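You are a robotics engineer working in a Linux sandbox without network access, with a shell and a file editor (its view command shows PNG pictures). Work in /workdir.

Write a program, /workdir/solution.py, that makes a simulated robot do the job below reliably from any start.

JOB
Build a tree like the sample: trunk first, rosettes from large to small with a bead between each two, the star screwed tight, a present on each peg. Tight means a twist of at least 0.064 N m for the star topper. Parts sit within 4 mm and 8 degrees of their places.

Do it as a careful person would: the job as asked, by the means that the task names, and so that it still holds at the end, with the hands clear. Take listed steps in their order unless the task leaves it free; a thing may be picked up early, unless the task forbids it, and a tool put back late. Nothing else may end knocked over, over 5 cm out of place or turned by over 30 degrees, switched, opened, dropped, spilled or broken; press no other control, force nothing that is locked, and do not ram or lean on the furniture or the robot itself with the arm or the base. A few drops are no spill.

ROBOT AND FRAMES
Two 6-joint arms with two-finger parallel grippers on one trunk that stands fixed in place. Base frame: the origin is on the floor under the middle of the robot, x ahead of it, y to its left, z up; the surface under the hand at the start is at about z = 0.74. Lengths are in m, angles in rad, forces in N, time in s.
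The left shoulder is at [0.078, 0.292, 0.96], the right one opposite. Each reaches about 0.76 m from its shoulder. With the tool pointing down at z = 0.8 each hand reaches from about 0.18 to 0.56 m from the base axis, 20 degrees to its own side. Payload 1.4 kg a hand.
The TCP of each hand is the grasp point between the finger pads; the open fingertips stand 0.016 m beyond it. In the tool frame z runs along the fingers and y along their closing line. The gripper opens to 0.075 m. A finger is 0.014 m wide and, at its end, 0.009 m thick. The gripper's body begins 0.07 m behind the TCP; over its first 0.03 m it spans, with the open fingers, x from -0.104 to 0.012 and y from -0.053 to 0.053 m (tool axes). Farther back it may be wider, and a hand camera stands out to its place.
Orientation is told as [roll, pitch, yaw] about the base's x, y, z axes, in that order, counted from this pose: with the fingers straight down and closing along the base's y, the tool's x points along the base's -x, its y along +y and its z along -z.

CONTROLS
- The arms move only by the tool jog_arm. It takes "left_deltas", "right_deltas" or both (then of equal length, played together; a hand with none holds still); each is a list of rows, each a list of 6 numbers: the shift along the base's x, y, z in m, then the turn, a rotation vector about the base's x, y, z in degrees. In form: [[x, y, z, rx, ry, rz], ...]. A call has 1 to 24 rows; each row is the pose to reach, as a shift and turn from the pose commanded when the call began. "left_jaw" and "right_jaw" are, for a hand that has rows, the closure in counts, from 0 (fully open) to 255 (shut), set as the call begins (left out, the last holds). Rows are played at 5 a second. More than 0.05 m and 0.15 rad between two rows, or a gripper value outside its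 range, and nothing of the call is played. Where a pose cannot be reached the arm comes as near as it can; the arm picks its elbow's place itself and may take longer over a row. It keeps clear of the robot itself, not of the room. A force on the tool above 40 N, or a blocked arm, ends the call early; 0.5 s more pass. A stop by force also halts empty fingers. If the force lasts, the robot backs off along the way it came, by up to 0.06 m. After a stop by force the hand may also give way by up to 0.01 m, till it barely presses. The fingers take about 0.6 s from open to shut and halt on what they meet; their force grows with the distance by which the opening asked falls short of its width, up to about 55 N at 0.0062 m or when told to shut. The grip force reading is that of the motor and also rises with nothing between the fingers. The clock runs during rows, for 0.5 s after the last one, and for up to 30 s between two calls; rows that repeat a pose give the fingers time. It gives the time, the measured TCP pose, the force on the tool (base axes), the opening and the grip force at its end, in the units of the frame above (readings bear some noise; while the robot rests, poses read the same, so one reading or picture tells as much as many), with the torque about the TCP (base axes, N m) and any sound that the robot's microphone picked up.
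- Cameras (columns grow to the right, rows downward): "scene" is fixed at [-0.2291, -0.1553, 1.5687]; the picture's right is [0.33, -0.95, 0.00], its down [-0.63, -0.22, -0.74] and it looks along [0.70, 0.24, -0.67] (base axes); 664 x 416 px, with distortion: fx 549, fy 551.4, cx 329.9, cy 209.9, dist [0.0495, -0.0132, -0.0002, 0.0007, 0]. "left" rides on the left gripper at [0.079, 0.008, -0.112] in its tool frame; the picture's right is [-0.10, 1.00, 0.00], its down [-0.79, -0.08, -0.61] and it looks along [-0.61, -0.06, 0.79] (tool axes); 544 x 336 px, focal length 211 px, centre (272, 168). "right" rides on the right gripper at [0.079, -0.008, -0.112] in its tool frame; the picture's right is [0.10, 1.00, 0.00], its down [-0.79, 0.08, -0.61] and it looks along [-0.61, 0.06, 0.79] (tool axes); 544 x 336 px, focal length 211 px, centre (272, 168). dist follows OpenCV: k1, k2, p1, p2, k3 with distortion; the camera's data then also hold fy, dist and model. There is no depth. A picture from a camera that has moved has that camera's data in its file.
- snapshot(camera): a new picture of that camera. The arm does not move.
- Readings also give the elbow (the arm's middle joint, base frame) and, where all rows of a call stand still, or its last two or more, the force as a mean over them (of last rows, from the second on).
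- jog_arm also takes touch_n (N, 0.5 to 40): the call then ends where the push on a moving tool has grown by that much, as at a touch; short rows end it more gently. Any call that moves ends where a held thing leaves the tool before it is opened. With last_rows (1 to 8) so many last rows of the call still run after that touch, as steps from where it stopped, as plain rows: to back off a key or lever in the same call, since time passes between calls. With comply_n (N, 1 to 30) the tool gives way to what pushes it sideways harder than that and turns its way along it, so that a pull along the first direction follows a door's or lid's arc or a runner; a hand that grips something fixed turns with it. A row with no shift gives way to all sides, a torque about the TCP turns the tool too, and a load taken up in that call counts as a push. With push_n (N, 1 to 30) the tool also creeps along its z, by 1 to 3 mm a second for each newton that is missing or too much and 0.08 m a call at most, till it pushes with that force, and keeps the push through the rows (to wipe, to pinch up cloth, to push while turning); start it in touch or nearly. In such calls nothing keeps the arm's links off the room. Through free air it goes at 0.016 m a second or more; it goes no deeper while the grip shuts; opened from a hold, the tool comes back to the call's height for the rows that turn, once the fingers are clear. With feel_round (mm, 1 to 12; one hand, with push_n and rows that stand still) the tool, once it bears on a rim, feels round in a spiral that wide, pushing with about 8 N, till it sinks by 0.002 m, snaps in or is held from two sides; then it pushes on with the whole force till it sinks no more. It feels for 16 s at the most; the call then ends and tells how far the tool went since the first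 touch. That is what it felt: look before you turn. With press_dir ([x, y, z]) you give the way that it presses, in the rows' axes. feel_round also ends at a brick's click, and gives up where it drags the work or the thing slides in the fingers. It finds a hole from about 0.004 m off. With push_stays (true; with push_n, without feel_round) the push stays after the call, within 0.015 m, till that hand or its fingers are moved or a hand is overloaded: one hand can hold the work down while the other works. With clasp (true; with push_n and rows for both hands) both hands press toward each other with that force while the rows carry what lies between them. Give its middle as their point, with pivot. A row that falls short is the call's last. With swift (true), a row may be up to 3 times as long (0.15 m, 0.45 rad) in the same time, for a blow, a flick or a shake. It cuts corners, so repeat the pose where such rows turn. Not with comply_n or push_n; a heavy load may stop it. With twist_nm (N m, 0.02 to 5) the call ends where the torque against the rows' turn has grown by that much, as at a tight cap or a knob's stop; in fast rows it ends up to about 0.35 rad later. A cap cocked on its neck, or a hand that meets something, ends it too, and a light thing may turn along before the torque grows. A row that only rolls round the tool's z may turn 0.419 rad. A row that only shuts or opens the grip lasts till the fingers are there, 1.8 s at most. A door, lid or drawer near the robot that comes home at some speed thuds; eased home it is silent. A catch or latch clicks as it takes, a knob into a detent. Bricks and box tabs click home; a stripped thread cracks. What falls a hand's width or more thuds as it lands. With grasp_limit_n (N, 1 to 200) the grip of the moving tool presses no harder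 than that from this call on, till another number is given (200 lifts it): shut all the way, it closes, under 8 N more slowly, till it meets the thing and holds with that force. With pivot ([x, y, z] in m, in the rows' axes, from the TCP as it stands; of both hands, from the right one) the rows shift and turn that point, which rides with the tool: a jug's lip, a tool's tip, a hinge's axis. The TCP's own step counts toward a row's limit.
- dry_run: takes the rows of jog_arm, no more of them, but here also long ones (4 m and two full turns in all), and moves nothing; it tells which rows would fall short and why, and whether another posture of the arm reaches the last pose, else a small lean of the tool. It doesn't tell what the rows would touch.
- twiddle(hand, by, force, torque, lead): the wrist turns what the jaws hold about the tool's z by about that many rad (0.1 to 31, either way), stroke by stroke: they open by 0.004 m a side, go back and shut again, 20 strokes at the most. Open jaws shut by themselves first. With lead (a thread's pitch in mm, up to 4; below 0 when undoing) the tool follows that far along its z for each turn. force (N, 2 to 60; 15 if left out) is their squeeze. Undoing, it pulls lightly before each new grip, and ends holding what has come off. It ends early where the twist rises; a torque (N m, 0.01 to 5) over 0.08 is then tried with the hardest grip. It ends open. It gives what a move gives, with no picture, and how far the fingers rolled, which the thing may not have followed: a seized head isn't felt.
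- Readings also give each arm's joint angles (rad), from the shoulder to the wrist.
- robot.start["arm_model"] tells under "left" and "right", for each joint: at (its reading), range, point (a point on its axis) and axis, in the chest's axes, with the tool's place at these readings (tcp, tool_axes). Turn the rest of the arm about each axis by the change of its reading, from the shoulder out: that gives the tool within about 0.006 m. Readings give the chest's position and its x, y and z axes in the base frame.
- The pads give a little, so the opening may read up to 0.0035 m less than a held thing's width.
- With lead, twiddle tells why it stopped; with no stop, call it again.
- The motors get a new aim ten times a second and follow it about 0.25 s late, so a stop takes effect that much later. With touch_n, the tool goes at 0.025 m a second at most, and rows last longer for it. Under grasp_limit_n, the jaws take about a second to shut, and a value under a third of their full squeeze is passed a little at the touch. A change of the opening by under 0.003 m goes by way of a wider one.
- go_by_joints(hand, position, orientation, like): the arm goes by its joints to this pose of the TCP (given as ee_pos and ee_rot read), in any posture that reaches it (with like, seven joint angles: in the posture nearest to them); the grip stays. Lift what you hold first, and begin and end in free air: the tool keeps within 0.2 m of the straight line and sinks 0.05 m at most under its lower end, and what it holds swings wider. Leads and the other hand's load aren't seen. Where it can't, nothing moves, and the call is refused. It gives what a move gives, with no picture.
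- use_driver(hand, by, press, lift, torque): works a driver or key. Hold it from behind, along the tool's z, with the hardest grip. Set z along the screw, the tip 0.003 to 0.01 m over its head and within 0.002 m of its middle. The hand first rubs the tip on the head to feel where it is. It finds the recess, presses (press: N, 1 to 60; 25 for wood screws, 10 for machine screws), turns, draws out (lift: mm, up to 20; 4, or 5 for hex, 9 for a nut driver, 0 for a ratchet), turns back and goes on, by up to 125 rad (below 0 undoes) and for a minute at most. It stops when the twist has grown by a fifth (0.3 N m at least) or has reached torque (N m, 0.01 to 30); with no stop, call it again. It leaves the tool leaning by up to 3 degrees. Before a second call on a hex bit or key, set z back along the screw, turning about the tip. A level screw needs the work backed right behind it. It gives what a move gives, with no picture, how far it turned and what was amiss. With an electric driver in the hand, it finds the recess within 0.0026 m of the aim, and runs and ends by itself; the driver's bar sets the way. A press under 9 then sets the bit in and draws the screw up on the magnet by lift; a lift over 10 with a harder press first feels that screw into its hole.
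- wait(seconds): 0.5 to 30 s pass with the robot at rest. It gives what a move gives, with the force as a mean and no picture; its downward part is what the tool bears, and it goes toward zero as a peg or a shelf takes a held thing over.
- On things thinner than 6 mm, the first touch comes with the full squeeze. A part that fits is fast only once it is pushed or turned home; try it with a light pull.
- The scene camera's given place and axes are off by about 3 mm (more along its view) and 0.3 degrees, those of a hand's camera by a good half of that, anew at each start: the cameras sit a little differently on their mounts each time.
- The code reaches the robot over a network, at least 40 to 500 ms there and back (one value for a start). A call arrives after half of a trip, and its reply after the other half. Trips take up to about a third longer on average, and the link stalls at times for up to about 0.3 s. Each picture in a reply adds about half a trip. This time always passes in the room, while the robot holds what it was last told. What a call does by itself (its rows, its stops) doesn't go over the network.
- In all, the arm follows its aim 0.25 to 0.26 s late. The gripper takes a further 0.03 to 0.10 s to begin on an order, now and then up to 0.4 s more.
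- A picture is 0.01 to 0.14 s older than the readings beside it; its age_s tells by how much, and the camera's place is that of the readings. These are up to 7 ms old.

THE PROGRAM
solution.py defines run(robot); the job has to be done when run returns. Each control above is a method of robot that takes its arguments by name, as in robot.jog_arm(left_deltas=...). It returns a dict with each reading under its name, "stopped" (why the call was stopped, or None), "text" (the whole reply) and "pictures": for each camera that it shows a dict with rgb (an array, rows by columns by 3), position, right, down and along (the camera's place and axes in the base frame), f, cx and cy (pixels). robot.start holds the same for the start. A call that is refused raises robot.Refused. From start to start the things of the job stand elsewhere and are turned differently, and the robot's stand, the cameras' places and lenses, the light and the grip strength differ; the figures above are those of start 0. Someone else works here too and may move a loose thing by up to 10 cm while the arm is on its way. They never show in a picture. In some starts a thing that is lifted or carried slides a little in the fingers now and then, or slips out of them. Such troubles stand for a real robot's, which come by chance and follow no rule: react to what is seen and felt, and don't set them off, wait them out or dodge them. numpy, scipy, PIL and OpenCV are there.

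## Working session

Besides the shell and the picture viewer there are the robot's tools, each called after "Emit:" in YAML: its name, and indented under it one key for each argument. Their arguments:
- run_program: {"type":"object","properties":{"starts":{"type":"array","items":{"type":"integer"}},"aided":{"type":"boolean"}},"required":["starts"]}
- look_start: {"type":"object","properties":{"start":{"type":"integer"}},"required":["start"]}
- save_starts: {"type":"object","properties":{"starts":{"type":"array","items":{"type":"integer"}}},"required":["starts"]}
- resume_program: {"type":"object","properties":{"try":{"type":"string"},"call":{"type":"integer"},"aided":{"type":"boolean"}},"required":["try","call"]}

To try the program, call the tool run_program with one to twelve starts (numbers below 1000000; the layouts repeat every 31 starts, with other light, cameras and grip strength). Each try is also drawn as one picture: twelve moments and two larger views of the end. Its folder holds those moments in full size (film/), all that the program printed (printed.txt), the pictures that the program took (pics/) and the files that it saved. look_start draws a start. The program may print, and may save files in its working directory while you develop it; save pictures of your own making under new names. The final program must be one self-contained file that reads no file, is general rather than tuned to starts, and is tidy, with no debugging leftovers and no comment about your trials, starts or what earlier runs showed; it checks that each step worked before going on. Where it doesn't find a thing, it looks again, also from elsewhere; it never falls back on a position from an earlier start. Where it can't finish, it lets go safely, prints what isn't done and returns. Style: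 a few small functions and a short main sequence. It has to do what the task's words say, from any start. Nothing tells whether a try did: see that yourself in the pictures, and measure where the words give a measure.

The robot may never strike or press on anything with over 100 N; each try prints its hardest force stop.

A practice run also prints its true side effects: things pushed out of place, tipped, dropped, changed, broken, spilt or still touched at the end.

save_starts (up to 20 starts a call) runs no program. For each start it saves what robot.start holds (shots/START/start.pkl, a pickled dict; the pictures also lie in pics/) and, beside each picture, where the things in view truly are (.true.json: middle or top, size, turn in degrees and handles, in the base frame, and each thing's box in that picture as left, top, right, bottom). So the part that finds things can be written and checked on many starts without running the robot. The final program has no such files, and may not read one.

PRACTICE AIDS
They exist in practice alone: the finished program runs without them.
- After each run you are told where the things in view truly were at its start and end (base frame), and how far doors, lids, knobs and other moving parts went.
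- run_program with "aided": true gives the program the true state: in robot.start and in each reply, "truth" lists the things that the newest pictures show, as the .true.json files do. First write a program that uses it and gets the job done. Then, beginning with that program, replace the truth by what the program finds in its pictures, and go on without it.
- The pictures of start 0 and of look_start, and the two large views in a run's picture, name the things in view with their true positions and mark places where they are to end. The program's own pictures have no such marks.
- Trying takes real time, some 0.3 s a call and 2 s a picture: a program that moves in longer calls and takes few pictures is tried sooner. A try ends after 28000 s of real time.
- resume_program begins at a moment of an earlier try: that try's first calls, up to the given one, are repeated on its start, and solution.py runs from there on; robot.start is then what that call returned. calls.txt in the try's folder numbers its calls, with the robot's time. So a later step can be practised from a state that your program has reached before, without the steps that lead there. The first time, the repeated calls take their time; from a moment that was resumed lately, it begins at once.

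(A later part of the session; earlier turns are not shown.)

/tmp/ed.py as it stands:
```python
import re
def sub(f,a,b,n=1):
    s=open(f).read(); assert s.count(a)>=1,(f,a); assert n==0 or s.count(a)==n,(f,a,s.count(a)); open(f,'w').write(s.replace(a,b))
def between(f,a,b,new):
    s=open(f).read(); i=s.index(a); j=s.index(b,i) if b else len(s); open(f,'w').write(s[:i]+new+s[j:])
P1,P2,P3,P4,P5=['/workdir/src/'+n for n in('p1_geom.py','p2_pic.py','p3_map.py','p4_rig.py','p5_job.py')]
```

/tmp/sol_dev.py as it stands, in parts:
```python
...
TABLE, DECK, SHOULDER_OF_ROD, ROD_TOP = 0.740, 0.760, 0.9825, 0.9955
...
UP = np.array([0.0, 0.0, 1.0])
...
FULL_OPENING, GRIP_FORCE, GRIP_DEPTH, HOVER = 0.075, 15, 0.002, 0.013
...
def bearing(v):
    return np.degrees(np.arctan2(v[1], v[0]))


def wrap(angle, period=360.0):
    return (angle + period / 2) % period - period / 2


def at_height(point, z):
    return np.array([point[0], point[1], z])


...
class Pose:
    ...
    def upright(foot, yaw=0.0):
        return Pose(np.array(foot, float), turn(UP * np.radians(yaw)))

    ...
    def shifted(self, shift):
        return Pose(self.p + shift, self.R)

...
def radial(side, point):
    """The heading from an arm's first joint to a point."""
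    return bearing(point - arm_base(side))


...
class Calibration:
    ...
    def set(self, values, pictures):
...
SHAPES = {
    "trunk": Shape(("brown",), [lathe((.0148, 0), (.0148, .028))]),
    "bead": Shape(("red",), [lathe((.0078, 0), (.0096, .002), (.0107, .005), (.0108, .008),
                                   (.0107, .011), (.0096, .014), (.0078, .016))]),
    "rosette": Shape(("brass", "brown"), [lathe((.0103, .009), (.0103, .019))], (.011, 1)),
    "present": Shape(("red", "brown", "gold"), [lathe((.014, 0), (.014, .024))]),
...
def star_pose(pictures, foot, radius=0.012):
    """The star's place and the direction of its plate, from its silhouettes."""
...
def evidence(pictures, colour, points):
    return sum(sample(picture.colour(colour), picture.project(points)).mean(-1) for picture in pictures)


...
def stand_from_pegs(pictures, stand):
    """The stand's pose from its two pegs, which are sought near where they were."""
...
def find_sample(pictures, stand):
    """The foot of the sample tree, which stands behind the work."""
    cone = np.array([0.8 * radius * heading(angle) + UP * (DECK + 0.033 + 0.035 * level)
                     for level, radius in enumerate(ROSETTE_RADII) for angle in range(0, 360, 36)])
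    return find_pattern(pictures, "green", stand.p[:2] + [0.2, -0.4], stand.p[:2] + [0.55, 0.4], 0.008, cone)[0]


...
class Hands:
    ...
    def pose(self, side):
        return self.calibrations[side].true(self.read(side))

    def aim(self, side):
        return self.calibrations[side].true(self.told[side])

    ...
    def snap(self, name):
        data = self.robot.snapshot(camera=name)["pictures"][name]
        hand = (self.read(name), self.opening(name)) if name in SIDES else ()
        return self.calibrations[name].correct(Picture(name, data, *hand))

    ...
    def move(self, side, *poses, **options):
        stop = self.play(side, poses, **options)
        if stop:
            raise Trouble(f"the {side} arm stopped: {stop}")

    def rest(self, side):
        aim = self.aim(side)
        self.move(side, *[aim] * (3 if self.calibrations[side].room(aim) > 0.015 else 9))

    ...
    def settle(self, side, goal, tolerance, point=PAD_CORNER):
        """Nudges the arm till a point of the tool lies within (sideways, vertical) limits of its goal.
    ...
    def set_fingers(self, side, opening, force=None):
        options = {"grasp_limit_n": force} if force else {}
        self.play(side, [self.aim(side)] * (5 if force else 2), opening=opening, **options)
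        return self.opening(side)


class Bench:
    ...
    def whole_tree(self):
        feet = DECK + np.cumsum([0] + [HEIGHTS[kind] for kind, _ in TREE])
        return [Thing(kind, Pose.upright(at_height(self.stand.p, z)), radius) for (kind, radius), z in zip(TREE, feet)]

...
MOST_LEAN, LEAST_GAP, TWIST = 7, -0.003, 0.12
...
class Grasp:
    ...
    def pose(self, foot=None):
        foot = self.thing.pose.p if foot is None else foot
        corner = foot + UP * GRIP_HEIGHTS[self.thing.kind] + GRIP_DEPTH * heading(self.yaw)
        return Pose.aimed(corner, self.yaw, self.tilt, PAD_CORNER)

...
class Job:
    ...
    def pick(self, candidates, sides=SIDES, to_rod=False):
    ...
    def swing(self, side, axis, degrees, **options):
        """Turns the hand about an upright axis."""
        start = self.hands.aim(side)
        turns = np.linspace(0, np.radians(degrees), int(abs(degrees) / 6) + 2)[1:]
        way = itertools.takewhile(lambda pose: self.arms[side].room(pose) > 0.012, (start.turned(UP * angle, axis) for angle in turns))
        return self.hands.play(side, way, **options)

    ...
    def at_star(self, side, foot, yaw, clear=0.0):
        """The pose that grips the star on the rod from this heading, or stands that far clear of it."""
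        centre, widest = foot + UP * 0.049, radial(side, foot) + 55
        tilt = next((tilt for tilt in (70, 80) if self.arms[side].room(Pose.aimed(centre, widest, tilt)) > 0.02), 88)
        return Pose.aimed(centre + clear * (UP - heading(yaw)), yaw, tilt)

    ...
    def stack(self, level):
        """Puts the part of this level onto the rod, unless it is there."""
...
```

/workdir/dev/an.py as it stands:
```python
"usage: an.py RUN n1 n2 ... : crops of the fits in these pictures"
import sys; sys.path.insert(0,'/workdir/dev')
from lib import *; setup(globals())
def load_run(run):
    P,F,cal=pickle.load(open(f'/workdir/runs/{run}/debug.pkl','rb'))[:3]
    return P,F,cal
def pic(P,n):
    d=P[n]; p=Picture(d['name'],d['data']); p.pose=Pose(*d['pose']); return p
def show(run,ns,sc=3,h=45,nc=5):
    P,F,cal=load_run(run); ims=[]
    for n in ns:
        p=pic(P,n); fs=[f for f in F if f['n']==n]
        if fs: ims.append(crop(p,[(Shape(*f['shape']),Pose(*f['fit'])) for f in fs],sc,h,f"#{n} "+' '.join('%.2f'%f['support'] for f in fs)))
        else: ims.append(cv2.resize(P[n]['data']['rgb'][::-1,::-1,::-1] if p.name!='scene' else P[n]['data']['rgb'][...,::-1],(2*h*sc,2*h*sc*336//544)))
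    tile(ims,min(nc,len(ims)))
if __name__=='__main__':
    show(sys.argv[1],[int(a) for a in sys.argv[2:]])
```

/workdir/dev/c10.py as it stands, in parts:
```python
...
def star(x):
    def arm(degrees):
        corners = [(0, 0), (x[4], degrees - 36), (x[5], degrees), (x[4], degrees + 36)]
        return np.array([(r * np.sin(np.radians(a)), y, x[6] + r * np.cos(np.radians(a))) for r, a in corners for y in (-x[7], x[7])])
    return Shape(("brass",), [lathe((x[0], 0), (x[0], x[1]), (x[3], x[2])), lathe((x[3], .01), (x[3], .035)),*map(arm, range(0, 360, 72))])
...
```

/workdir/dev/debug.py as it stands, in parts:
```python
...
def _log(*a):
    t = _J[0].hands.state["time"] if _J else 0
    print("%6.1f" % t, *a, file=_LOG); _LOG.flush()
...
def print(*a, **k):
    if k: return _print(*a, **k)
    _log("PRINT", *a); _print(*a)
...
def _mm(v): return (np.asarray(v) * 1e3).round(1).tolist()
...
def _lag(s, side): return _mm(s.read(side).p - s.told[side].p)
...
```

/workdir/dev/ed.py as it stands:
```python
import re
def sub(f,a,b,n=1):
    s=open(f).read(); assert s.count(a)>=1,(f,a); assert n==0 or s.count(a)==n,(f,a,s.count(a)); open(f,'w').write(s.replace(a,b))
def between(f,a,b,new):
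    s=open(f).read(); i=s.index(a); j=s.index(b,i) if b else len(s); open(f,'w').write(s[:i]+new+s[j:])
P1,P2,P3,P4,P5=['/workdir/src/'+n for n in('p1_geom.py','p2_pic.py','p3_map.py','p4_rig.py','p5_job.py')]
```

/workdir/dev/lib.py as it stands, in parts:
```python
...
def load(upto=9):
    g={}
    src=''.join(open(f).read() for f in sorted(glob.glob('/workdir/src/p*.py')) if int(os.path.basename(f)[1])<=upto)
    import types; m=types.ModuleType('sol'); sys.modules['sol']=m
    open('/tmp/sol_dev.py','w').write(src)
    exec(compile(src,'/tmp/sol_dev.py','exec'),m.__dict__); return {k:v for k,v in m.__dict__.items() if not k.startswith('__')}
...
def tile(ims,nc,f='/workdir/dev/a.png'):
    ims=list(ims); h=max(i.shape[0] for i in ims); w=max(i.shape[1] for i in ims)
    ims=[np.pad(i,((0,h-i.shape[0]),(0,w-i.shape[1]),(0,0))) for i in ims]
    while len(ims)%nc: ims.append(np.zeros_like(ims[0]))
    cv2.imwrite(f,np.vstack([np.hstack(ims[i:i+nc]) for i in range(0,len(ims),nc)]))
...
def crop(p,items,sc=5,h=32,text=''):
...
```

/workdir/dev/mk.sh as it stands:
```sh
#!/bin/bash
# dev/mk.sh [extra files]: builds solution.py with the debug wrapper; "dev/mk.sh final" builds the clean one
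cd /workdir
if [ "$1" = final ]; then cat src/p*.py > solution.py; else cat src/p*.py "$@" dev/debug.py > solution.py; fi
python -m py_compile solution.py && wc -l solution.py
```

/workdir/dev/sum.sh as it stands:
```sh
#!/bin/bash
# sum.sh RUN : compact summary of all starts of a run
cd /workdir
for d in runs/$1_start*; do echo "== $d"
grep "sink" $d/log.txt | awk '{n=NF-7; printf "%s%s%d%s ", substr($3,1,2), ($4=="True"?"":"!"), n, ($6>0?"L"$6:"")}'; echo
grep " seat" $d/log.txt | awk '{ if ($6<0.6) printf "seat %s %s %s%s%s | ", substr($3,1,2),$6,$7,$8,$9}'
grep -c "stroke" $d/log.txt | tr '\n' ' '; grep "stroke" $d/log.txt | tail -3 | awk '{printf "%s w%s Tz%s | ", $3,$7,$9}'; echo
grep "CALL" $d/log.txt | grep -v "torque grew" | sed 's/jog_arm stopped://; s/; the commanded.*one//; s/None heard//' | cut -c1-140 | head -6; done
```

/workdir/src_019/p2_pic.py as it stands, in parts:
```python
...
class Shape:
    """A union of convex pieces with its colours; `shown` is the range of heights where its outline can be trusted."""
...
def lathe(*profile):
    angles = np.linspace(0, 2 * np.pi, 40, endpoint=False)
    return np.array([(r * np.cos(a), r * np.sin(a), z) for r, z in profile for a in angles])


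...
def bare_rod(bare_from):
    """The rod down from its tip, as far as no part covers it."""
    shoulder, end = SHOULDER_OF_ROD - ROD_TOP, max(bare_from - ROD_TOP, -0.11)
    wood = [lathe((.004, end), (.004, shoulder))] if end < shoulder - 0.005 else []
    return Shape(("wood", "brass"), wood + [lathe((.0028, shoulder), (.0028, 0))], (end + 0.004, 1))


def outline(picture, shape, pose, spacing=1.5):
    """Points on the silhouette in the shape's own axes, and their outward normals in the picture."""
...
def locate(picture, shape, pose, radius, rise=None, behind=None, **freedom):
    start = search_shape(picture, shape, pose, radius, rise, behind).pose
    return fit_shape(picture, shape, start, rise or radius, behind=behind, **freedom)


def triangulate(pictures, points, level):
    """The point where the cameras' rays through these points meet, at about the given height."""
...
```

```bash
cd /workdir; ls runs/019_start47 runs/019_start47/film; sed -n '468,476p' runs/019_start47/calls.txt | cut -c1-300; ls dev; cat dev/lib.py | head -40
```

```text
runs/019_start47:
calls.txt
debug.pkl
film
film.png
log.txt
pics
printed.txt
solution.py

runs/019_start47/film:
00_0s.png
01_63s.png
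02_114s.png
03_161s.png
04_226s.png
05_351s.png
06_490s.png
07_751s.png
08_880s.png
09_1010s.png
10_1184s.png
11_1307s.png
468 875.8 s snapshot
469 878.6 s jog_arm
470 879.7 s jog_arm
471 886.1 s jog_arm
472 891.8 s jog_arm
473 893.5 s jog_arm
474 897.9 s jog_arm
475 901.7 s jog_arm
476 907.9 s jog_arm
a.png
a8.py
a9.py
an.py
base.py
c1.py
c10.py
c2.py
c3.py
c4.py
c5.py
c6.py
c7.py
c8.py
c9.py
cal.pkl
debug.py
e1.py
e2.py
e3.py
e4.py
e5.py
e6.py
e7.py
e8.py
ed.py
f1.py
f2.py
h1.py
h2.py
h3.py
h4.py
h5.py
h6.py
h7.py
h8.py
h9.py
k0.py
k1.py
kin.py
l1.py
l2.py
lay.py
lay2.py
lib.py
m.png
mk.sh
mont.py
ov.py
p1.py
p2.py
s1.py
show.py
sim.py
st.py
sum.sh
surveys.pkl
sv.py
t1.py
tr.py
v1.py
w1.py
w2.py
zoom.py
import glob,pickle,sys,os
def load(upto=9):
    g={}
    src=''.join(open(f).read() for f in sorted(glob.glob('/workdir/src/p*.py')) if int(os.path.basename(f)[1])<=upto)
    import types; m=types.ModuleType('sol'); sys.modules['sol']=m
    open('/tmp/sol_dev.py','w').write(src)
    exec(compile(src,'/tmp/sol_dev.py','exec'),m.__dict__); return {k:v for k,v in m.__dict__.items() if not k.startswith('__')}
import numpy as np,cv2
np.set_printoptions(precision=4,suppress=True,linewidth=200)
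def tile(ims,nc,f='/workdir/dev/a.png'):
    ims=list(ims); h=max(i.shape[0] for i in ims); w=max(i.shape[1] for i in ims)
    ims=[np.pad(i,((0,h-i.shape[0]),(0,w-i.shape[1]),(0,0))) for i in ims]
    while len(ims)%nc: ims.append(np.zeros_like(ims[0]))
    cv2.imwrite(f,np.vstack([np.hstack(ims[i:i+nc]) for i in range(0,len(ims),nc)]))
K={'tree trunk':'trunk','spacer bead':'bead','paper rosette':'rosette','round present':'present','star topper':'star'}
def setup(g,upto=9):
    g.update(load(upto)); globals().update(load(upto))
def readpose(st,h): return Pose(np.array(st[h+'_ee_pos']),Rotation.from_euler('xyz',st[h+'_ee_rot']).as_matrix()@TOOL_DOWN)
def crop(p,items,sc=5,h=32,text=''):
    "items: list of (shape,pose); crop round the first"
    px=[p.project(pose.world(outline(p,shape,pose)[0])) for shape,pose in items]
    c=np.round(px[0].mean(0) if len(px[0]) else p.project(items[0][1].p)).astype(int); c=np.clip(c,0,np.array(p.light.shape[::-1]))
    im=np.pad((255*p.linear[:,:,::-1]**(1/2.2)).astype(np.uint8),((h,h),(h,h),(0,0)))[c[1]:c[1]+2*h,c[0]:c[0]+2*h]
    im=cv2.resize(im,None,fx=sc,fy=sc,interpolation=cv2.INTER_CUBIC)
    for u in (np.vstack(px)-c+h+.5)*sc-.5: cv2.circle(im,tuple(np.round(u).astype(int).tolist()),1,(255,255,0),-1)
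    if p.name!='scene': im=im[::-1,::-1].copy()
    cv2.putText(im,text,(3,15),0,.5,(255,0,255)); return im
```

View /workdir/runs/019_start47/film.png

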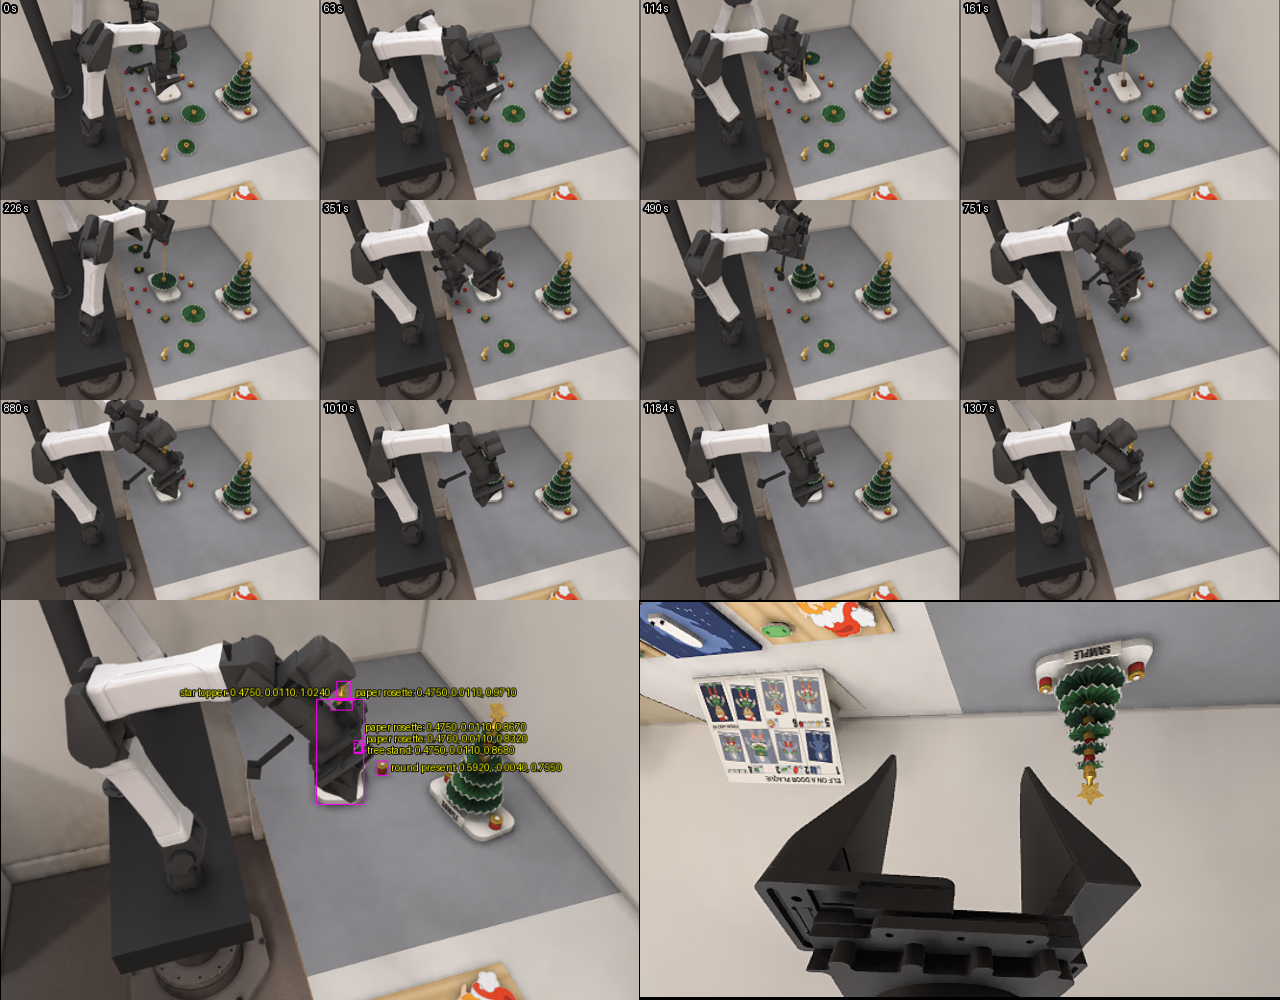

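```bash
cd /workdir; python - <<'E'
import pickle
P,F,cal=pickle.load(open('runs/019_start47/debug.pkl','rb'))
print(cal['left'].round(4).tolist())
open('dev/x1.py','w').write('''
CAL=%r
def run(robot):
    job=Job(robot); H=job.hands; B=job.bench; side='left'
    for n,v in CAL.items(): H.calibrations[n].set(np.array(v),[])
    H.told[side]=H.told[side].shifted(-np.array([1.8,0,-1.3])/1e3)
    B.stand=Pose.upright([.4481,.0198,ROD_TOP],95); B.sample=np.array([.8,0,0]); B.wall=.52
    B.placed=B.whole_tree(); star=B.placed[-1]; star.pose=Pose.upright(star.pose.p,-81)
    foot=B.stand.p+np.array([-1,-.3,-1.9])/1e3
    def tr(tag):
        T={t['name']:t for t in H.state['truth']}; P=H.pose(side)
        _log(tag,'tcp',_mm(P.p),'y%%.0f'%%P.yaw,'lag',_lag(H,side),'F',H.state['left_wrist_force'],'T',H.state['left_wrist_torque'],[(T[k]['centre'],T[k]['yaw'],T[k]['tilt']) for k in('tree stand','star topper') if k in T])
    H.snap('scene'); H.snap('left'); H.rest(side); tr('start'); _log([t for t in H.state['truth'] if t['name']=='star topper'])
    for count in range(1,7):
        f=foot-UP*count*.00025; middle=radial(side,f)
        yaw=middle+10+wrap(bearing(star.pose.R[:,0])-middle-10,90)
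        goal=job.at_star(side,f,yaw)
        clear=[job.at_star(side,f,a,.03) for a in np.linspace(H.aim(side).yaw,yaw,4)]
        H.move(side,*clear,clear[-1],goal.shifted(UP*.008),goal,angle=.145); H.settle(side,goal,(.0015,.002),np.zeros(3)); tr('ready')
        w=H.set_fingers(side,0,GRIP_FORCE); tr('grip %%.0f'%%(w*1e3))
        if w<.005: break
        n=1 if count in(1,4) else 6
        for k in range(n):
            job.swing(side,f,(middle-45-yaw)/n,twist_nm=TWIST); tr('  swing')
        H.set_fingers(side,FULL_OPENING); tr('open')
        star.pose=Pose.upright(star.pose.p,H.pose(side).yaw+(90 if w>.03 else 0))
''' % {k:v.tolist() for k,v in cal.items()})
E
dev/mk.sh dev/x1.py
```

```text
[-0.0069, -0.0026, -0.0029, 0.0009, 0.0257, -0.0343, -0.001, 0.0003, 0.0029, 0.0017, -0.0008, 0.0055, -0.0056, -0.005, -0.0014]
1651 solution.py
```

Emit:
resume_program:
  try: "019_start47"
  call: 473
  aided: true

```text
start 47: the program ran to its end; ended at 1016 s after 55 calls; force stops 0; side effects: none; picture: runs/020_start47/film.png
truly, at the start (base frame, m): tree stand middle [0.447, 0.019, 0.868], turned -85.0 degrees; tree trunk middle [0.324, -0.191, 0.754], turned -76.0 degrees; paper rosette middle [0.556, 0.255, 0.749], turned -81.0 degrees; spacer bead middle [0.281, 0.193, 0.748], turned 123.0 degrees; paper rosette middle [0.532, -0.198, 0.749], turned -79.0 degrees; spacer bead middle [0.347, 0.027, 0.748], turned -94.0 degrees; paper rosette middle [0.383, 0.406, 0.749], turned -71.0 degrees; spacer bead middle [0.282, 0.051, 0.748], turned -120.0 degrees; paper rosette middle [0.431, -0.365, 0.749], turned -84.0 degrees; spacer bead middle [0.328, -0.125, 0.748], turned -84.0 degrees; paper rosette middle [0.356, 0.196,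 0.749], turned -104.0 degrees; spacer bead middle [0.286, -0.054, 0.748], turned -121.0 degrees; paper rosette middle [0.391, -0.193, 0.749], turned -105.0 degrees; round present middle [0.566, 0.066, 0.755], turned -67.0 degrees; round present middle [0.592, -0.004, 0.755], turned -79.0 degrees; star topper middle [0.324, -0.393, 0.774], turned -139.0 degrees
truly, at the end (base frame, m): tree stand middle [0.452, 0.02, 0.868], turned -88.0 degrees; paper rosette middle [0.452, 0.02, 0.797], turned -109.0 degrees; paper rosette middle [0.452, 0.02, 0.832], turned -55.0 degrees; spacer bead middle [0.452, 0.02, 0.954], turned -143.0 degrees; paper rosette middle [0.452, 0.02, 0.971], turned -90.0 degrees; round present middle [0.566, 0.066, 0.755], turned -67.0 degrees; round present middle [0.592, -0.004, 0.755], turned -79.0 degrees; star topper middle [0.452, 0.02, 1.023], turned -80.0 degrees; sample tree middle [0.754, -0.19, 0.897], turned -80.0 degrees; elf thigh middle [0.327, -0.645, 0.758], turned -90.0 degrees
```

```bash
cd /workdir; grep -v " play " runs/020_start47/log.txt | cut -c1-230 | sed 's/, /,/g'
```

```text
 882.2 start tcp [448.7,19.0,1041.2] y-81 lag [1.7,-0.0,-1.4] F [-1.6,0.0,-0.2] T [0.04,0.01,0.0] [([0.448,0.019,0.868],-85.0,0),([0.448,0.019,1.025],100.0,0)]
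 882.2 [{'name': 'star topper','centre': [0.448,0.019,1.025],'size': [0.049,0.024,0.069],'yaw': 100.0,'tilt': 0,'foot_top_z': [0.99,1.059]}]
 887.9 ready tcp [447.7,19.1,1042.2] y9 lag [0.6,-0.4,-0.1] F [1.4,-2.4,0.4] T [0.01,0.01,0.08] [([0.448,0.019,0.868],-85.0,0),([0.448,0.019,1.025],100.0,0)]
 891.7 grip 48 tcp [447.1,19.6,1039.4] y9 lag [-0.0,0.1,-2.9] F [-0.2,-0.4,-0.2] T [0.0,0.0,0.0] [([0.448,0.019,0.868],-85.0,0),([0.448,0.019,1.025],100.0,0)]
 898.1   swing tcp [449.5,22.3,1039.2] y-80 lag [2.4,2.8,-3.2] F [-1.0,0.7,0.4] T [0.04,0.23,0.05] [([0.45,0.02,0.868],-87.0,0),([0.449,0.02,1.025],12.0,0)]
 899.7 open tcp [449.6,21.8,1039.4] y-80 lag [2.5,2.3,-3.0] F [-0.1,0.5,0.2] T [-0.01,0.01,0.03] [([0.45,0.02,0.868],-87.0,0),([0.45,0.02,1.024],12.0,0)]
 910.0 ready tcp [446.9,19.8,1040.2] y9 lag [-0.2,0.3,-1.9] F [1.3,-1.1,0.6] T [-0.02,0.03,-0.02] [([0.45,0.02,0.868],-87.0,0),([0.45,0.02,1.024],12.0,0)]
 916.2 grip 10 tcp [446.4,19.6,1043.0] y9 lag [-0.7,0.1,0.9] F [0.1,-0.4,0.2] T [0.0,0.01,-0.03] [([0.45,0.02,0.868],-87.0,0),([0.45,0.02,1.024],9.0,0)]
 918.2   swing tcp [446.7,20.7,1042.6] y-5 lag [-0.4,1.2,0.5] F [1.7,-0.2,-0.5] T [-0.06,-0.02,0.0] [([0.45,0.02,0.868],-87.0,0),([0.45,0.02,1.024],-5.0,0)]
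 919.9   swing tcp [446.5,20.9,1042.4] y-21 lag [-0.6,1.4,0.3] F [0.5,1.9,-0.5] T [-0.08,0.05,-0.03] [([0.45,0.02,0.868],-87.0,0),([0.45,0.02,1.024],-21.0,0)]
 921.9   swing tcp [447.4,22.6,1042.4] y-35 lag [0.2,3.1,0.3] F [0.4,1.2,-1.3] T [-0.08,-0.04,0.08] [([0.45,0.02,0.868],-87.0,0),([0.45,0.02,1.024],-35.0,0)]
 923.5   swing tcp [446.8,22.7,1042.1] y-50 lag [-0.3,3.2,0.0] F [-1.2,0.7,-2.6] T [-0.16,-0.03,0.04] [([0.45,0.02,0.868],-87.0,0),([0.449,0.02,1.024],-50.0,0)]
 925.5   swing tcp [449.4,25.2,1042.6] y-65 lag [2.3,5.6,0.5] F [-0.8,1.5,-2.3] T [-0.02,0.0,0.09] [([0.45,0.02,0.868],-87.0,0),([0.45,0.02,1.024],-65.0,0)]
 927.5   swing tcp [448.8,24.2,1042.8] y-80 lag [1.8,4.7,0.7] F [0.4,0.6,-1.0] T [-0.1,0.1,0.0] [([0.45,0.02,0.868],-87.0,0),([0.449,0.02,1.024],-80.0,0)]
 929.3 open tcp [446.3,22.1,1044.9] y-81 lag [-0.7,2.6,2.8] F [-0.3,0.7,-0.8] T [-0.01,-0.03,0.02] [([0.45,0.02,0.868],-87.0,0),([0.45,0.02,1.024],-80.0,0)]
 934.8 ready tcp [446.4,20.2,1042.5] y9 lag [-0.7,0.7,0.6] F [-0.1,1.2,-0.4] T [0.02,0.01,0.03] [([0.45,0.02,0.868],-87.0,0),([0.45,0.02,1.024],-80.0,0)]
 938.8 grip 48 tcp [446.8,20.0,1039.3] y9 lag [-0.3,0.5,-2.5] F [-0.8,0.5,-1.3] T [-0.03,-0.03,0.02] [([0.45,0.02,0.868],-87.0,0),([0.45,0.02,1.024],-80.0,0)]
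 940.8   swing tcp [447.2,21.2,1039.3] y-6 lag [0.1,1.7,-2.6] F [-0.2,-0.2,1.2] T [-0.1,-0.04,-0.01] [([0.45,0.02,0.868],-87.0,0),([0.45,0.02,1.024],-94.0,0)]
 942.4   swing tcp [447.5,22.1,1039.0] y-20 lag [0.4,2.6,-2.9] F [0.7,0.6,1.4] T [-0.13,0.13,0.05] [([0.45,0.02,0.868],-87.0,0),([0.45,0.02,1.024],-108.0,0)]
 944.0   swing tcp [448.0,21.9,1038.8] y-35 lag [0.9,2.4,-3.0] F [-1.0,1.5,0.4] T [-0.16,0.12,0.05] [([0.45,0.02,0.868],-87.0,0),([0.45,0.02,1.024],-123.0,0)]
 945.6   swing tcp [447.7,22.9,1038.9] y-50 lag [0.5,3.4,-2.9] F [-0.5,1.3,-0.6] T [-0.07,0.06,0.01] [([0.45,0.02,0.868],-87.0,0),([0.45,0.02,1.024],-138.0,0)]
 947.6   swing tcp [448.7,24.2,1038.8] y-65 lag [1.6,4.6,-3.1] F [-1.3,1.5,-0.3] T [-0.04,0.17,0.03] [([0.45,0.02,0.868],-87.0,0),([0.449,0.02,1.024],-152.0,0)]
 949.4   swing tcp [449.0,24.2,1039.0] y-80 lag [1.9,4.7,-2.9] F [-2.7,2.7,-0.9] T [-0.11,0.14,-0.01] [([0.45,0.02,0.868],-87.0,0),([0.449,0.02,1.024],-167.0,0)]
 951.0 open tcp [448.5,23.2,1039.4] y-80 lag [1.4,3.7,-2.5] F [-1.1,-0.1,-0.2] T [-0.02,0.02,0.01] [([0.451,0.02,0.868],-87.0,0),([0.451,0.02,1.024],-167.0,0)]
 955.4 ready tcp [446.5,20.5,1043.2] y10 lag [-0.6,1.0,1.6] F [1.0,-1.9,0.3] T [-0.02,0.04,0.02] [([0.451,0.02,0.868],-87.0,0),([0.451,0.02,1.024],-167.0,0)]
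 961.9 grip 9 tcp [446.9,19.9,1039.2] y9 lag [-0.2,0.4,-2.4] F [-0.7,-0.8,0.5] T [-0.05,-0.05,-0.03] [([0.451,0.02,0.868],-87.0,0),([0.451,0.02,1.024],-171.0,0)]
 968.1   swing tcp [449.3,24.1,1039.2] y-80 lag [2.2,4.6,-2.4] F [0.7,1.1,-0.4] T [-0.21,0.04,0.05] [([0.45,0.02,0.868],-87.0,0),([0.45,0.019,1.024],100.0,0)]
 969.9 open tcp [448.6,22.3,1039.2] y-81 lag [1.5,2.8,-2.4] F [0.6,-0.3,-0.3] T [0.0,-0.03,-0.02] [([0.451,0.02,0.868],-87.0,0),([0.451,0.02,1.024],100.0,0)]
 975.5 ready tcp [447.0,19.7,1041.4] y9 lag [-0.1,0.2,0.0] F [0.2,0.4,0.4] T [0.05,0.02,0.01] [([0.451,0.02,0.868],-87.0,0),([0.451,0.02,1.024],100.0,0)]
 979.4 grip 48 tcp [446.9,19.4,1039.4] y9 lag [-0.2,-0.1,-2.0] F [-0.6,0.5,-0.4] T [-0.04,0.05,0.04] [([0.451,0.02,0.868],-87.0,0),([0.451,0.02,1.024],100.0,0)]
 981.4   swing tcp [446.4,19.8,1039.2] y-5 lag [-0.7,0.3,-2.2] F [2.9,-2.2,1.0] T [0.0,-0.01,0.01] [([0.451,0.02,0.868],-87.0,0),([0.451,0.02,1.024],86.0,0)]
 982.9   swing tcp [447.7,21.7,1038.8] y-20 lag [0.6,2.2,-2.6] F [-0.2,-0.5,1.6] T [-0.13,0.08,0.05] [([0.451,0.02,0.868],-87.0,0),([0.451,0.02,1.024],71.0,0)]
 984.5   swing tcp [448.0,22.4,1038.4] y-35 lag [0.9,2.9,-2.9] F [0.5,0.0,-0.3] T [-0.1,0.17,-0.02] [([0.451,0.02,0.868],-87.0,0),([0.451,0.02,1.024],57.0,0)]
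 986.2   swing tcp [448.4,24.5,1038.6] y-50 lag [1.2,5.0,-2.7] F [-1.2,0.9,-1.8] T [-0.1,-0.07,0.02] [([0.45,0.02,0.868],-87.0,0),([0.45,0.02,1.024],42.0,0)]
 987.8   swing tcp [449.0,24.3,1038.6] y-65 lag [1.9,4.7,-2.8] F [-1.5,1.0,-0.3] T [-0.09,0.17,0.03] [([0.451,0.02,0.868],-87.0,0),([0.45,0.02,1.024],27.0,0)]
 989.9   swing tcp [449.2,24.9,1039.1] y-80 lag [2.1,5.4,-2.3] F [-0.7,0.8,0.5] T [0.01,0.09,-0.01] [([0.451,0.02,0.868],-88.0,0),([0.45,0.02,1.024],12.0,0)]
 991.5 open tcp [448.0,22.9,1038.9] y-80 lag [0.9,3.4,-2.5] F [-1.4,1.4,-0.3] T [-0.01,-0.02,0.01] [([0.451,0.02,0.868],-88.0,0),([0.451,0.02,1.023],12.0,0)]
 995.9 ready tcp [447.6,20.5,1040.9] y10 lag [0.5,1.0,-0.2] F [0.5,-1.3,1.4] T [0.04,0.0,0.02] [([0.451,0.02,0.868],-88.0,0),([0.451,0.02,1.023],12.0,0)]
1002.2 grip 10 tcp [446.7,19.8,1036.8] y9 lag [-0.4,0.3,-4.3] F [-0.7,0.6,-0.2] T [0.01,-0.11,-0.03] [([0.452,0.02,0.868],-88.0,0),([0.452,0.02,1.023],9.0,0)]
1004.2   swing tcp [447.1,20.9,1036.4] y-5 lag [-0.0,1.4,-4.7] F [-0.4,0.1,0.1] T [-0.11,-0.14,0.06] [([0.452,0.02,0.868],-88.0,0),([0.452,0.02,1.023],-6.0,0)]
1006.0   swing tcp [448.0,22.7,1035.5] y-20 lag [0.9,3.2,-5.6] F [-2.7,2.5,-1.1] T [-0.26,-0.16,0.05] [([0.452,0.02,0.868],-88.0,0),([0.452,0.02,1.023],-20.0,0)]
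1008.1   swing tcp [449.1,23.6,1035.7] y-35 lag [1.9,4.1,-5.4] F [-1.3,0.3,0.8] T [-0.14,0.05,0.04] [([0.452,0.02,0.868],-88.0,0),([0.452,0.02,1.023],-35.0,0)]
1010.0   swing tcp [448.2,24.3,1035.8] y-50 lag [1.0,4.8,-5.3] F [-1.4,0.5,-1.3] T [-0.02,0.05,0.02] [([0.452,0.02,0.868],-88.0,0),([0.451,0.02,1.023],-49.0,0)]
1011.6   swing tcp [449.1,23.8,1036.7] y-65 lag [2.0,4.2,-4.4] F [-1.3,1.2,-1.2] T [-0.26,0.05,0.05] [([0.451,0.02,0.868],-88.0,0),([0.451,0.019,1.024],-64.0,0)]
1013.6   swing tcp [449.0,23.3,1037.6] y-80 lag [1.9,3.8,-3.5] F [-0.5,2.2,-0.6] T [-0.19,0.02,0.03] [([0.451,0.019,0.869],-88.0,1),([0.45,0.018,1.024],-80.0,1)]
1015.8 open tcp [446.2,20.9,1037.3] y-81 lag [-0.9,1.4,-3.7] F [-0.2,0.0,-0.4] T [0.04,0.0,0.01] [([0.452,0.02,0.868],-88.0,0),([0.452,0.02,1.023],-80.0,0)]
```

```bash
cd /workdir; dev/sum.sh 019 | cut -c1-220; grep -n "PRINT\|SURVEY" runs/019_start58/log.txt | cut -c1-420; grep -B22 -A22 "do not show" runs/019_start57/log.txt | grep -v " play " | cut -c1-150
```

```text
== runs/019_start47
tr4 ro4 be11 ro7 be6 ro3 be4 ro4 be4 ro3 be3 ro4 st1 
seat be 0.54 [-0.5,-0.8,0.6] | seat ro 0.42 [-0.8,-0.8,-0.8] | seat st 0.43 [16.6,6.3,-9.8] | 5 False w10 Tz0.04 | False w48 Tz0.1 | False w9 Tz0.07 | 
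== runs/019_start48
tr2 ro3 be3 ro4 be3 ro3 be4 ro3 be2 ro3 be3 ro5 st1 pr4 pr2 
25 False w48 Tz0.03 | True w10 Tz-0.03 | True w10 Tz-0.11 | 
== runs/019_start50
tr3 ro3L1 be3 ro3 be4 ro3L1 be3 ro9 be5 ro4 be3 ro3 st1 pr1 pr2 
seat ro 0.47 [-1.6,-1.5,-1.2] | 25 False w48 Tz0.01 | True w10 Tz-0.09 | True w10 Tz-0.15 | 
== runs/019_start51
tr5 ro4 be3 ro5 be3 ro4 be3 ro3 be3 ro3 be4 ro3 st2 pr2 pr2 
25 False w9 Tz0.04 | True w48 Tz-0.04 | True w48 Tz-0.09 | 
== runs/019_start52
tr5 ro3L1 be3 ro4 be4 ro3L1 be3 ro3 be3 ro3 be3L2 ro5 st1 pr2 pr6 
seat ro 0.55 [-1.0,-0.6,-2.5] | 25 False w48 Tz0.06 | True w10 Tz-0.07 | True w10 Tz-0.07 | 
== runs/019_start53
tr3 ro3 be4 ro4 be4 ro3 be5 ro3 be4 ro3 be4 ro3 st1 pr2 pr2 
25 False w48 Tz0.02 | True w9 Tz-0.05 | True w10 Tz0.03 | 
== runs/019_start54
tr6 ro3 be3 ro3 be3 ro2 be3 ro3 be4 ro4 be3L1 ro3 st1 pr2 pr4 
seat ro 0.50 [-1.9,-2.6,3.2] | seat ro 0.57 [-0.4,-1.1,2.9] | 25 False w48 Tz0.04 | True w10 Tz-0.02 | True w10 Tz-0.03 | 
== runs/019_start55
tr4 ro3 be3 ro4 be3 ro3 be3 ro4 be3 ro4 be3 ro5 st1 pr2 pr2 
seat ro 0.52 [-1.2,-0.6,-2.7] | 25 False w48 Tz0.03 | True w10 Tz-0.07 | True w10 Tz0.01 | 
== runs/019_start56
tr3 ro4 be4 ro3 be6 ro4 be!8 be6 ro3 be3 ro4 be4 ro3 st1 pr3 pr2 
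seat ro 0.55 [-1.3,-0.8,-3.2] | seat ro 0.55 [-0.1,-1.1,1.7] | 25 False w48 Tz0.02 | True w10 Tz-0.09 | True w10 Tz-0.02 | 
== runs/019_start57
tr2 ro3 be4 ro4 be4 ro3 be3 ro3 be5 ro4 be4 ro3 st2 pr2 pr2 
25 False w48 Tz0.03 | True w10 Tz-0.06 | True w9 Tz-0.11 | 
== runs/019_start58
tr2 ro3 be3 ro4 be3 ro4 be3 ro4 be4 ro6 be4 ro6 st1 pr4 pr3 
26 False w10 Tz0.07 | True w48 Tz-0.05 | True w48 Tz-0.1 | 
== runs/019_start59

0 
307:  70.6 SURVEY 11 False [465.6, -92.4, 995.5] yaw 89.5 [('pr', 14, 434, 59), ('ro', 69, 541, 111), ('ro', 61, 556, -318), ('pr', 14, 606, -55), ('be', 11, 359, -53), ('ro', 51, 511, 304), ('be', 11, 375, -188), ('ro', 27, 437, -271), ('ro', 44, 372, -415), ('tr', 15, 316, -285), ('be', 11, 317, -229), ('ro', 34, 313, 119), ('be', 11, 290, 3), ('be', 11, 288, -68)]
852: 689.7 PRINT Trouble: the part is not to be seen.
887: 715.7 SURVEY 94 True [464.1, -92.0, 995.5] yaw 89.1 [('pr', 14, 434, 59), ('pr', 14, 606, -54), ('st', 25, 262, -319)]
1115:1209.2 SURVEY 109 True [459.7, -89.3, 995.5] yaw 85.0 [('pr', 14, 434, 59), ('pr', 14, 605, -54)]
1245:1359.2 PRINT The tree is built.
 650.7    locate #81 right brass sup 0.90 [0.0, 0.5, 0.3]
 650.7 grip star True 0.90 [0.0, 0.5, 0.3]
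 650.7    locate #82 left brass sup 0.85 [-2.2, -1.8, 3.1]
 650.7    locate #81 right brass sup 0.47 [0.1, -6.2, -2.7]
 650.7    locate #82 left brass sup 0.92 [-1.3, -1.1, 1.9]
 650.7 offset [-8.6, 12.2, 13.6] top-pin [4.1, -3.9, -1.8]
 652.6    locate #83 right brass sup 0.91 [0.3, 0.1, 0.3]
 652.6 grip star True 0.91 [0.3, 0.1, 0.3]
 652.6    locate #84 left brass sup 0.81 [-2.0, -1.6, 2.8]
 652.6    locate #83 right brass sup 0.38 [-6.2, 3.3, -2.3]
 652.6    locate #84 left brass sup 0.92 [-1.2, -1.1, 1.9]
 652.6 offset [6.3, -9.8, 11.4] top-pin [-3.1, 6.2, -0.1]
 654.4    locate #85 right brass sup 0.83 [0.1, -0.3, -0.2]
 654.4 grip star True 0.83 [0.1, -0.3, -0.2]
 654.4    locate #86 left brass sup 0.84 [-2.1, -1.7, 2.7]
 654.4    locate #85 right brass sup 0.25 [0.1, -6.3, -3.0]
 654.4    locate #86 left brass sup 0.85 [-1.2, -1.1, 2.0]
 654.4 offset NONE
 656.6 PRINT Trouble: the cameras do not show the star over its pin.
 660.1    locate #87 right brass sup 0.92 [-0.3, 0.3, -0.1]
 660.1 grip star True 0.92 [-0.3, 0.3, -0.1]
 660.1    locate #88 left brass sup 0.84 [-2.3, -1.8, 2.9]
 660.1    locate #87 right brass sup 0.46 [-5.6, 3.1, -2.3]
 660.1    locate #88 left brass sup 0.92 [-1.2, -1.1, 1.9]
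 660.1 offset [2.6, -5.2, 13.2] top-pin [-2.5, 5.7, -0.3]
 661.9    locate #89 right brass sup 0.98 [0.0, 0.9, 0.6]
 661.9 grip star True 0.98 [0.0, 0.9, 0.6]
 661.9    locate #90 left brass sup 0.82 [-2.3, -1.8, 3.5]
 661.9    locate #89 right brass sup 0.37 [-1.4, 1.2, -0.4]
 661.9    locate #90 left brass sup 0.92 [-1.3, -1.1, 2.0]
 661.9 offset [-1.0, 2.7, 16.7] top-pin [-0.0, 2.2, -1.3]
 667.4 sink star True lean 0 z: -3 -4
```

```bash
cd /workdir; python - <<'E'
import sys; sys.path.insert(0,'/workdir/dev')
import an
an.show('019_start57',[81,83,85,87,89],sc=4,h=45,nc=5)
import cv2,numpy as np
a=cv2.imread('dev/a.png')
P,F,cal=an.load_run('019_start58')
ims=[]
for n in range(11):
    t=[t for t in P[n]['truth'] if t['name']=='star topper']
    p=an.pic(P,n); ims.append(an.crop(p,[(an.SHAPES['star'],an.Pose.upright([.261,-.313,.74],-99))],2,45,'#%d %s'%(n,p.name)))
an.tile(ims,10); b=cv2.imread('dev/a.png'); an.tile([a,b],1)
E
```

```text
(no output)
```

View /workdir/dev/a.png

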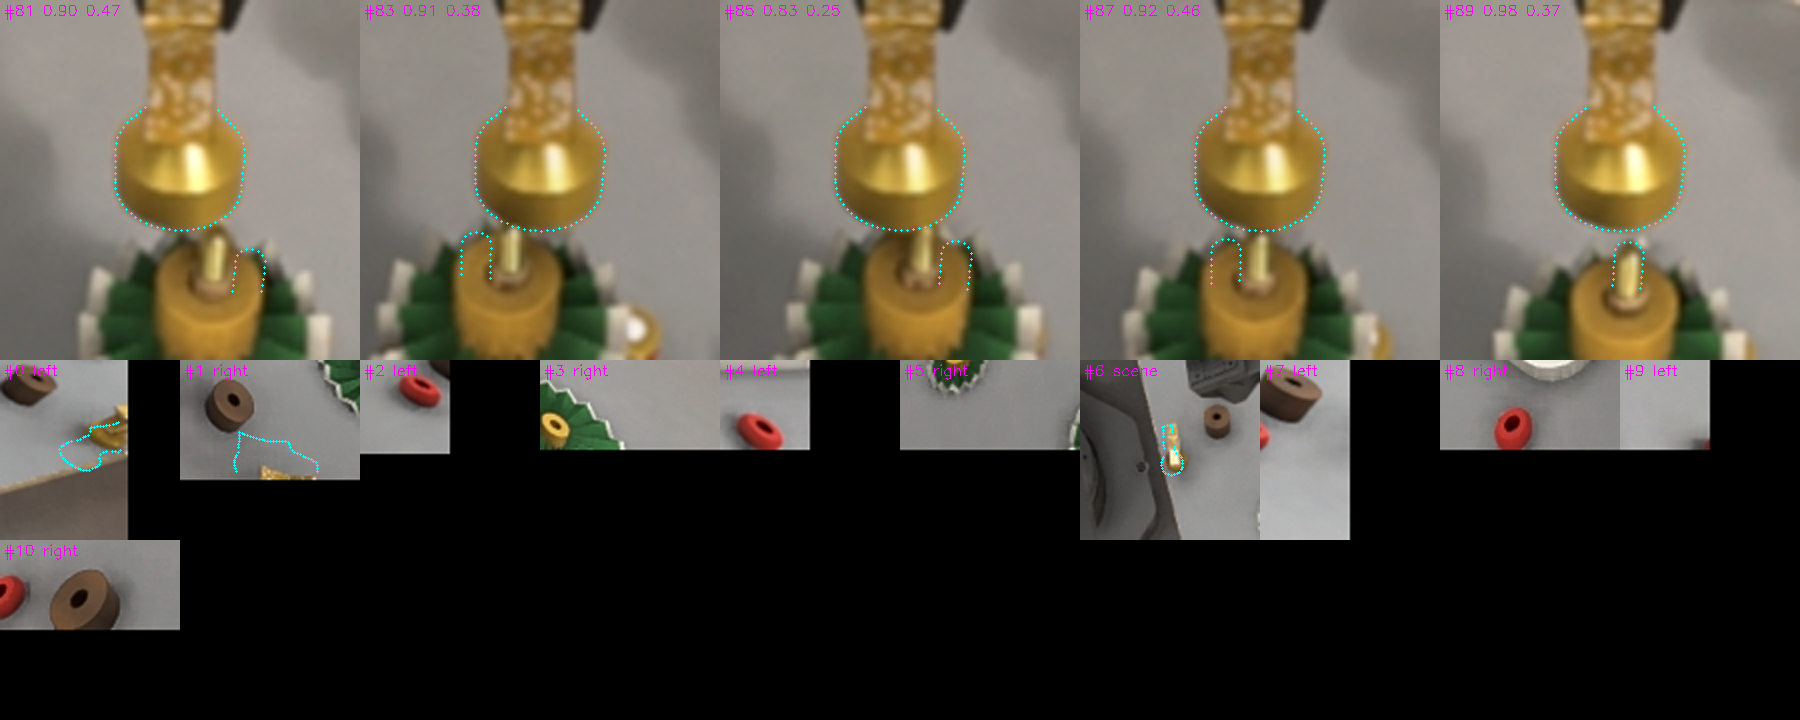

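```bash
cd /workdir; python - <<'E'
import sys; sys.path.insert(0,'/tmp')
from ed import *
between(P2,"def bare_rod(","def outline(",'''def bare_rod(bare_from):
    """The rod down from its tip, as far as no part covers it; on a full rod, the thread with the last hub."""
    shoulder, end = SHOULDER_OF_ROD - ROD_TOP, max(bare_from - ROD_TOP, -0.11)
    thread = lathe((.0028, shoulder), (.0028, 0))
    if end > shoulder - 0.005:
        return Shape(("wood", "brass", "brown"), [thread, lathe((.0103, end - .01), (.0103, end))], (end - 0.008, 1))
    return Shape(("wood", "brass"), [thread, lathe((.004, end), (.004, shoulder))], (end + 0.004, 1))


''')
open(P2,'a').write('''

def find_standing(pictures, shape, pose):
    """The pose of a part that stands on the table near this one, by both pictures or else by one; or None."""
    for used, least in ((pictures, 0.5), (pictures[:1], 0.7), (pictures[1:], 0.7)):
        found = pose
        for radius in 0.025, 0.004:
            fits = [locate(picture, shape, found, radius) for picture in used]
            found = Pose(triangulate(used, [fit.pose.p for fit in fits], TABLE), pose.R)
        if min(fit.support for fit in fits) > least and abs(found.p[2] - TABLE) < 0.009:
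            return found
    return None
''')
between(P5,"""        pose = thing.pose
        if thing.kind == "star":""","    def pick(","""        pose = thing.kind == "star" and star_pose(pictures, thing.pose.p, radius=0.02) or thing.pose
        return find_standing(pictures, SHAPES[thing.kind], pose)

""")
between(P3,"def stand_from_pegs(","def find_sample(",'''def stand_from_pegs(pictures, stand):
    """The stand's pose from its two pegs, which are sought as a pair near where they were."""
    span, step = np.arange(-0.1, 0.1, 0.001), 0.001
    wide = np.arange(-0.2, 0.2, step)
    floor = np.stack(np.meshgrid(wide, wide, 0), axis=-1)[:, :, 0] + at_height(stand.p, 0)
    marks = sum(evidence(pictures, "wood", (floor + UP * (DECK + up))[..., None, :]) for up in (0.003, 0.005, 0.008)) / 3
    return marks

''')
E
sed -n '/^def sample(/,/^@dataclass/p' src/p2_pic.py; cat dev/h5.py | head -30; cat dev/h4.py | head -30
```

```text
def sample(image, pixels):
    pixels = np.asarray(pixels, np.float32)
    flat = pixels.reshape(-1, pixels.shape[-2], 2)
    values = cv2.remap(image.astype(np.float32), flat[..., 0], flat[..., 1], cv2.INTER_LINEAR)
    return values.reshape(pixels.shape[:-1] + image.shape[2:])


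@dataclass
from sv import *
def restore(r):
    ps=[]
    for name,data,pose in r['data']:
        p=Picture(name,data); p.pose=Pose(*pose); ps.append(p)
    B=Bench(); B.stand=Pose(*r['stand']); B.sample=r['sample']; return ps,B
if __name__=='__main__':
  S={}
  for r in pickle.load(open('surveys.pkl','rb')):
    ps,B=restore(r)
    for p in ps:
        bl=list(blobs(p,'red'))
        for t in r['T']:
            k=K[t['name']]; foot=at_height(t['centre'],TABLE)
            if k in('bead','present'):
                for u,a,rim in bl:
                    if np.linalg.norm(u-p.project(foot+UP*.007))<.014*p.scale(foot):
                        ray=p.rays(u); off=(p.on_plane(u,TABLE)-foot)[:2]@unit(ray[:2])
                        S.setdefault(k,[]).append([a/p.scale(foot)**2*1e4,*[p.colour(*c)[rim].mean() for c in (('gold',),('brass',),('brass','brown'))],off*1e3])
  for k,v in S.items(): print(k,len(v),'\n',np.percentile(v,[0,2,10,50,90,98,100],axis=0).round(3))
"cache calibrated surveys"
from sv import *
from multiprocessing import Pool
def one(run):
    P,F,cal=load_run(run); ps,C,B=calibrated(run,range(7),P)
    return dict(run=run,data=[(P[n]['name'],P[n]['data'],(p.pose.p,p.pose.R)) for n,p in enumerate(ps)],T=truths(P,range(7)),stand=(B.stand.p,B.stand.R),sample=B.sample)
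if __name__=='__main__':
    runs=[os.path.basename(os.path.dirname(f)) for pat in sys.argv[1:] for f in sorted(glob.glob(f'/workdir/runs/{pat}_start*/debug.pkl'))]
    with Pool(2) as p: R=p.map(one,runs,1)
    old=pickle.load(open('surveys.pkl','rb')) if os.path.exists('surveys.pkl') else []
    pickle.dump([o for o in old if o['run'] not in runs]+R,open('surveys.pkl','wb'))
```

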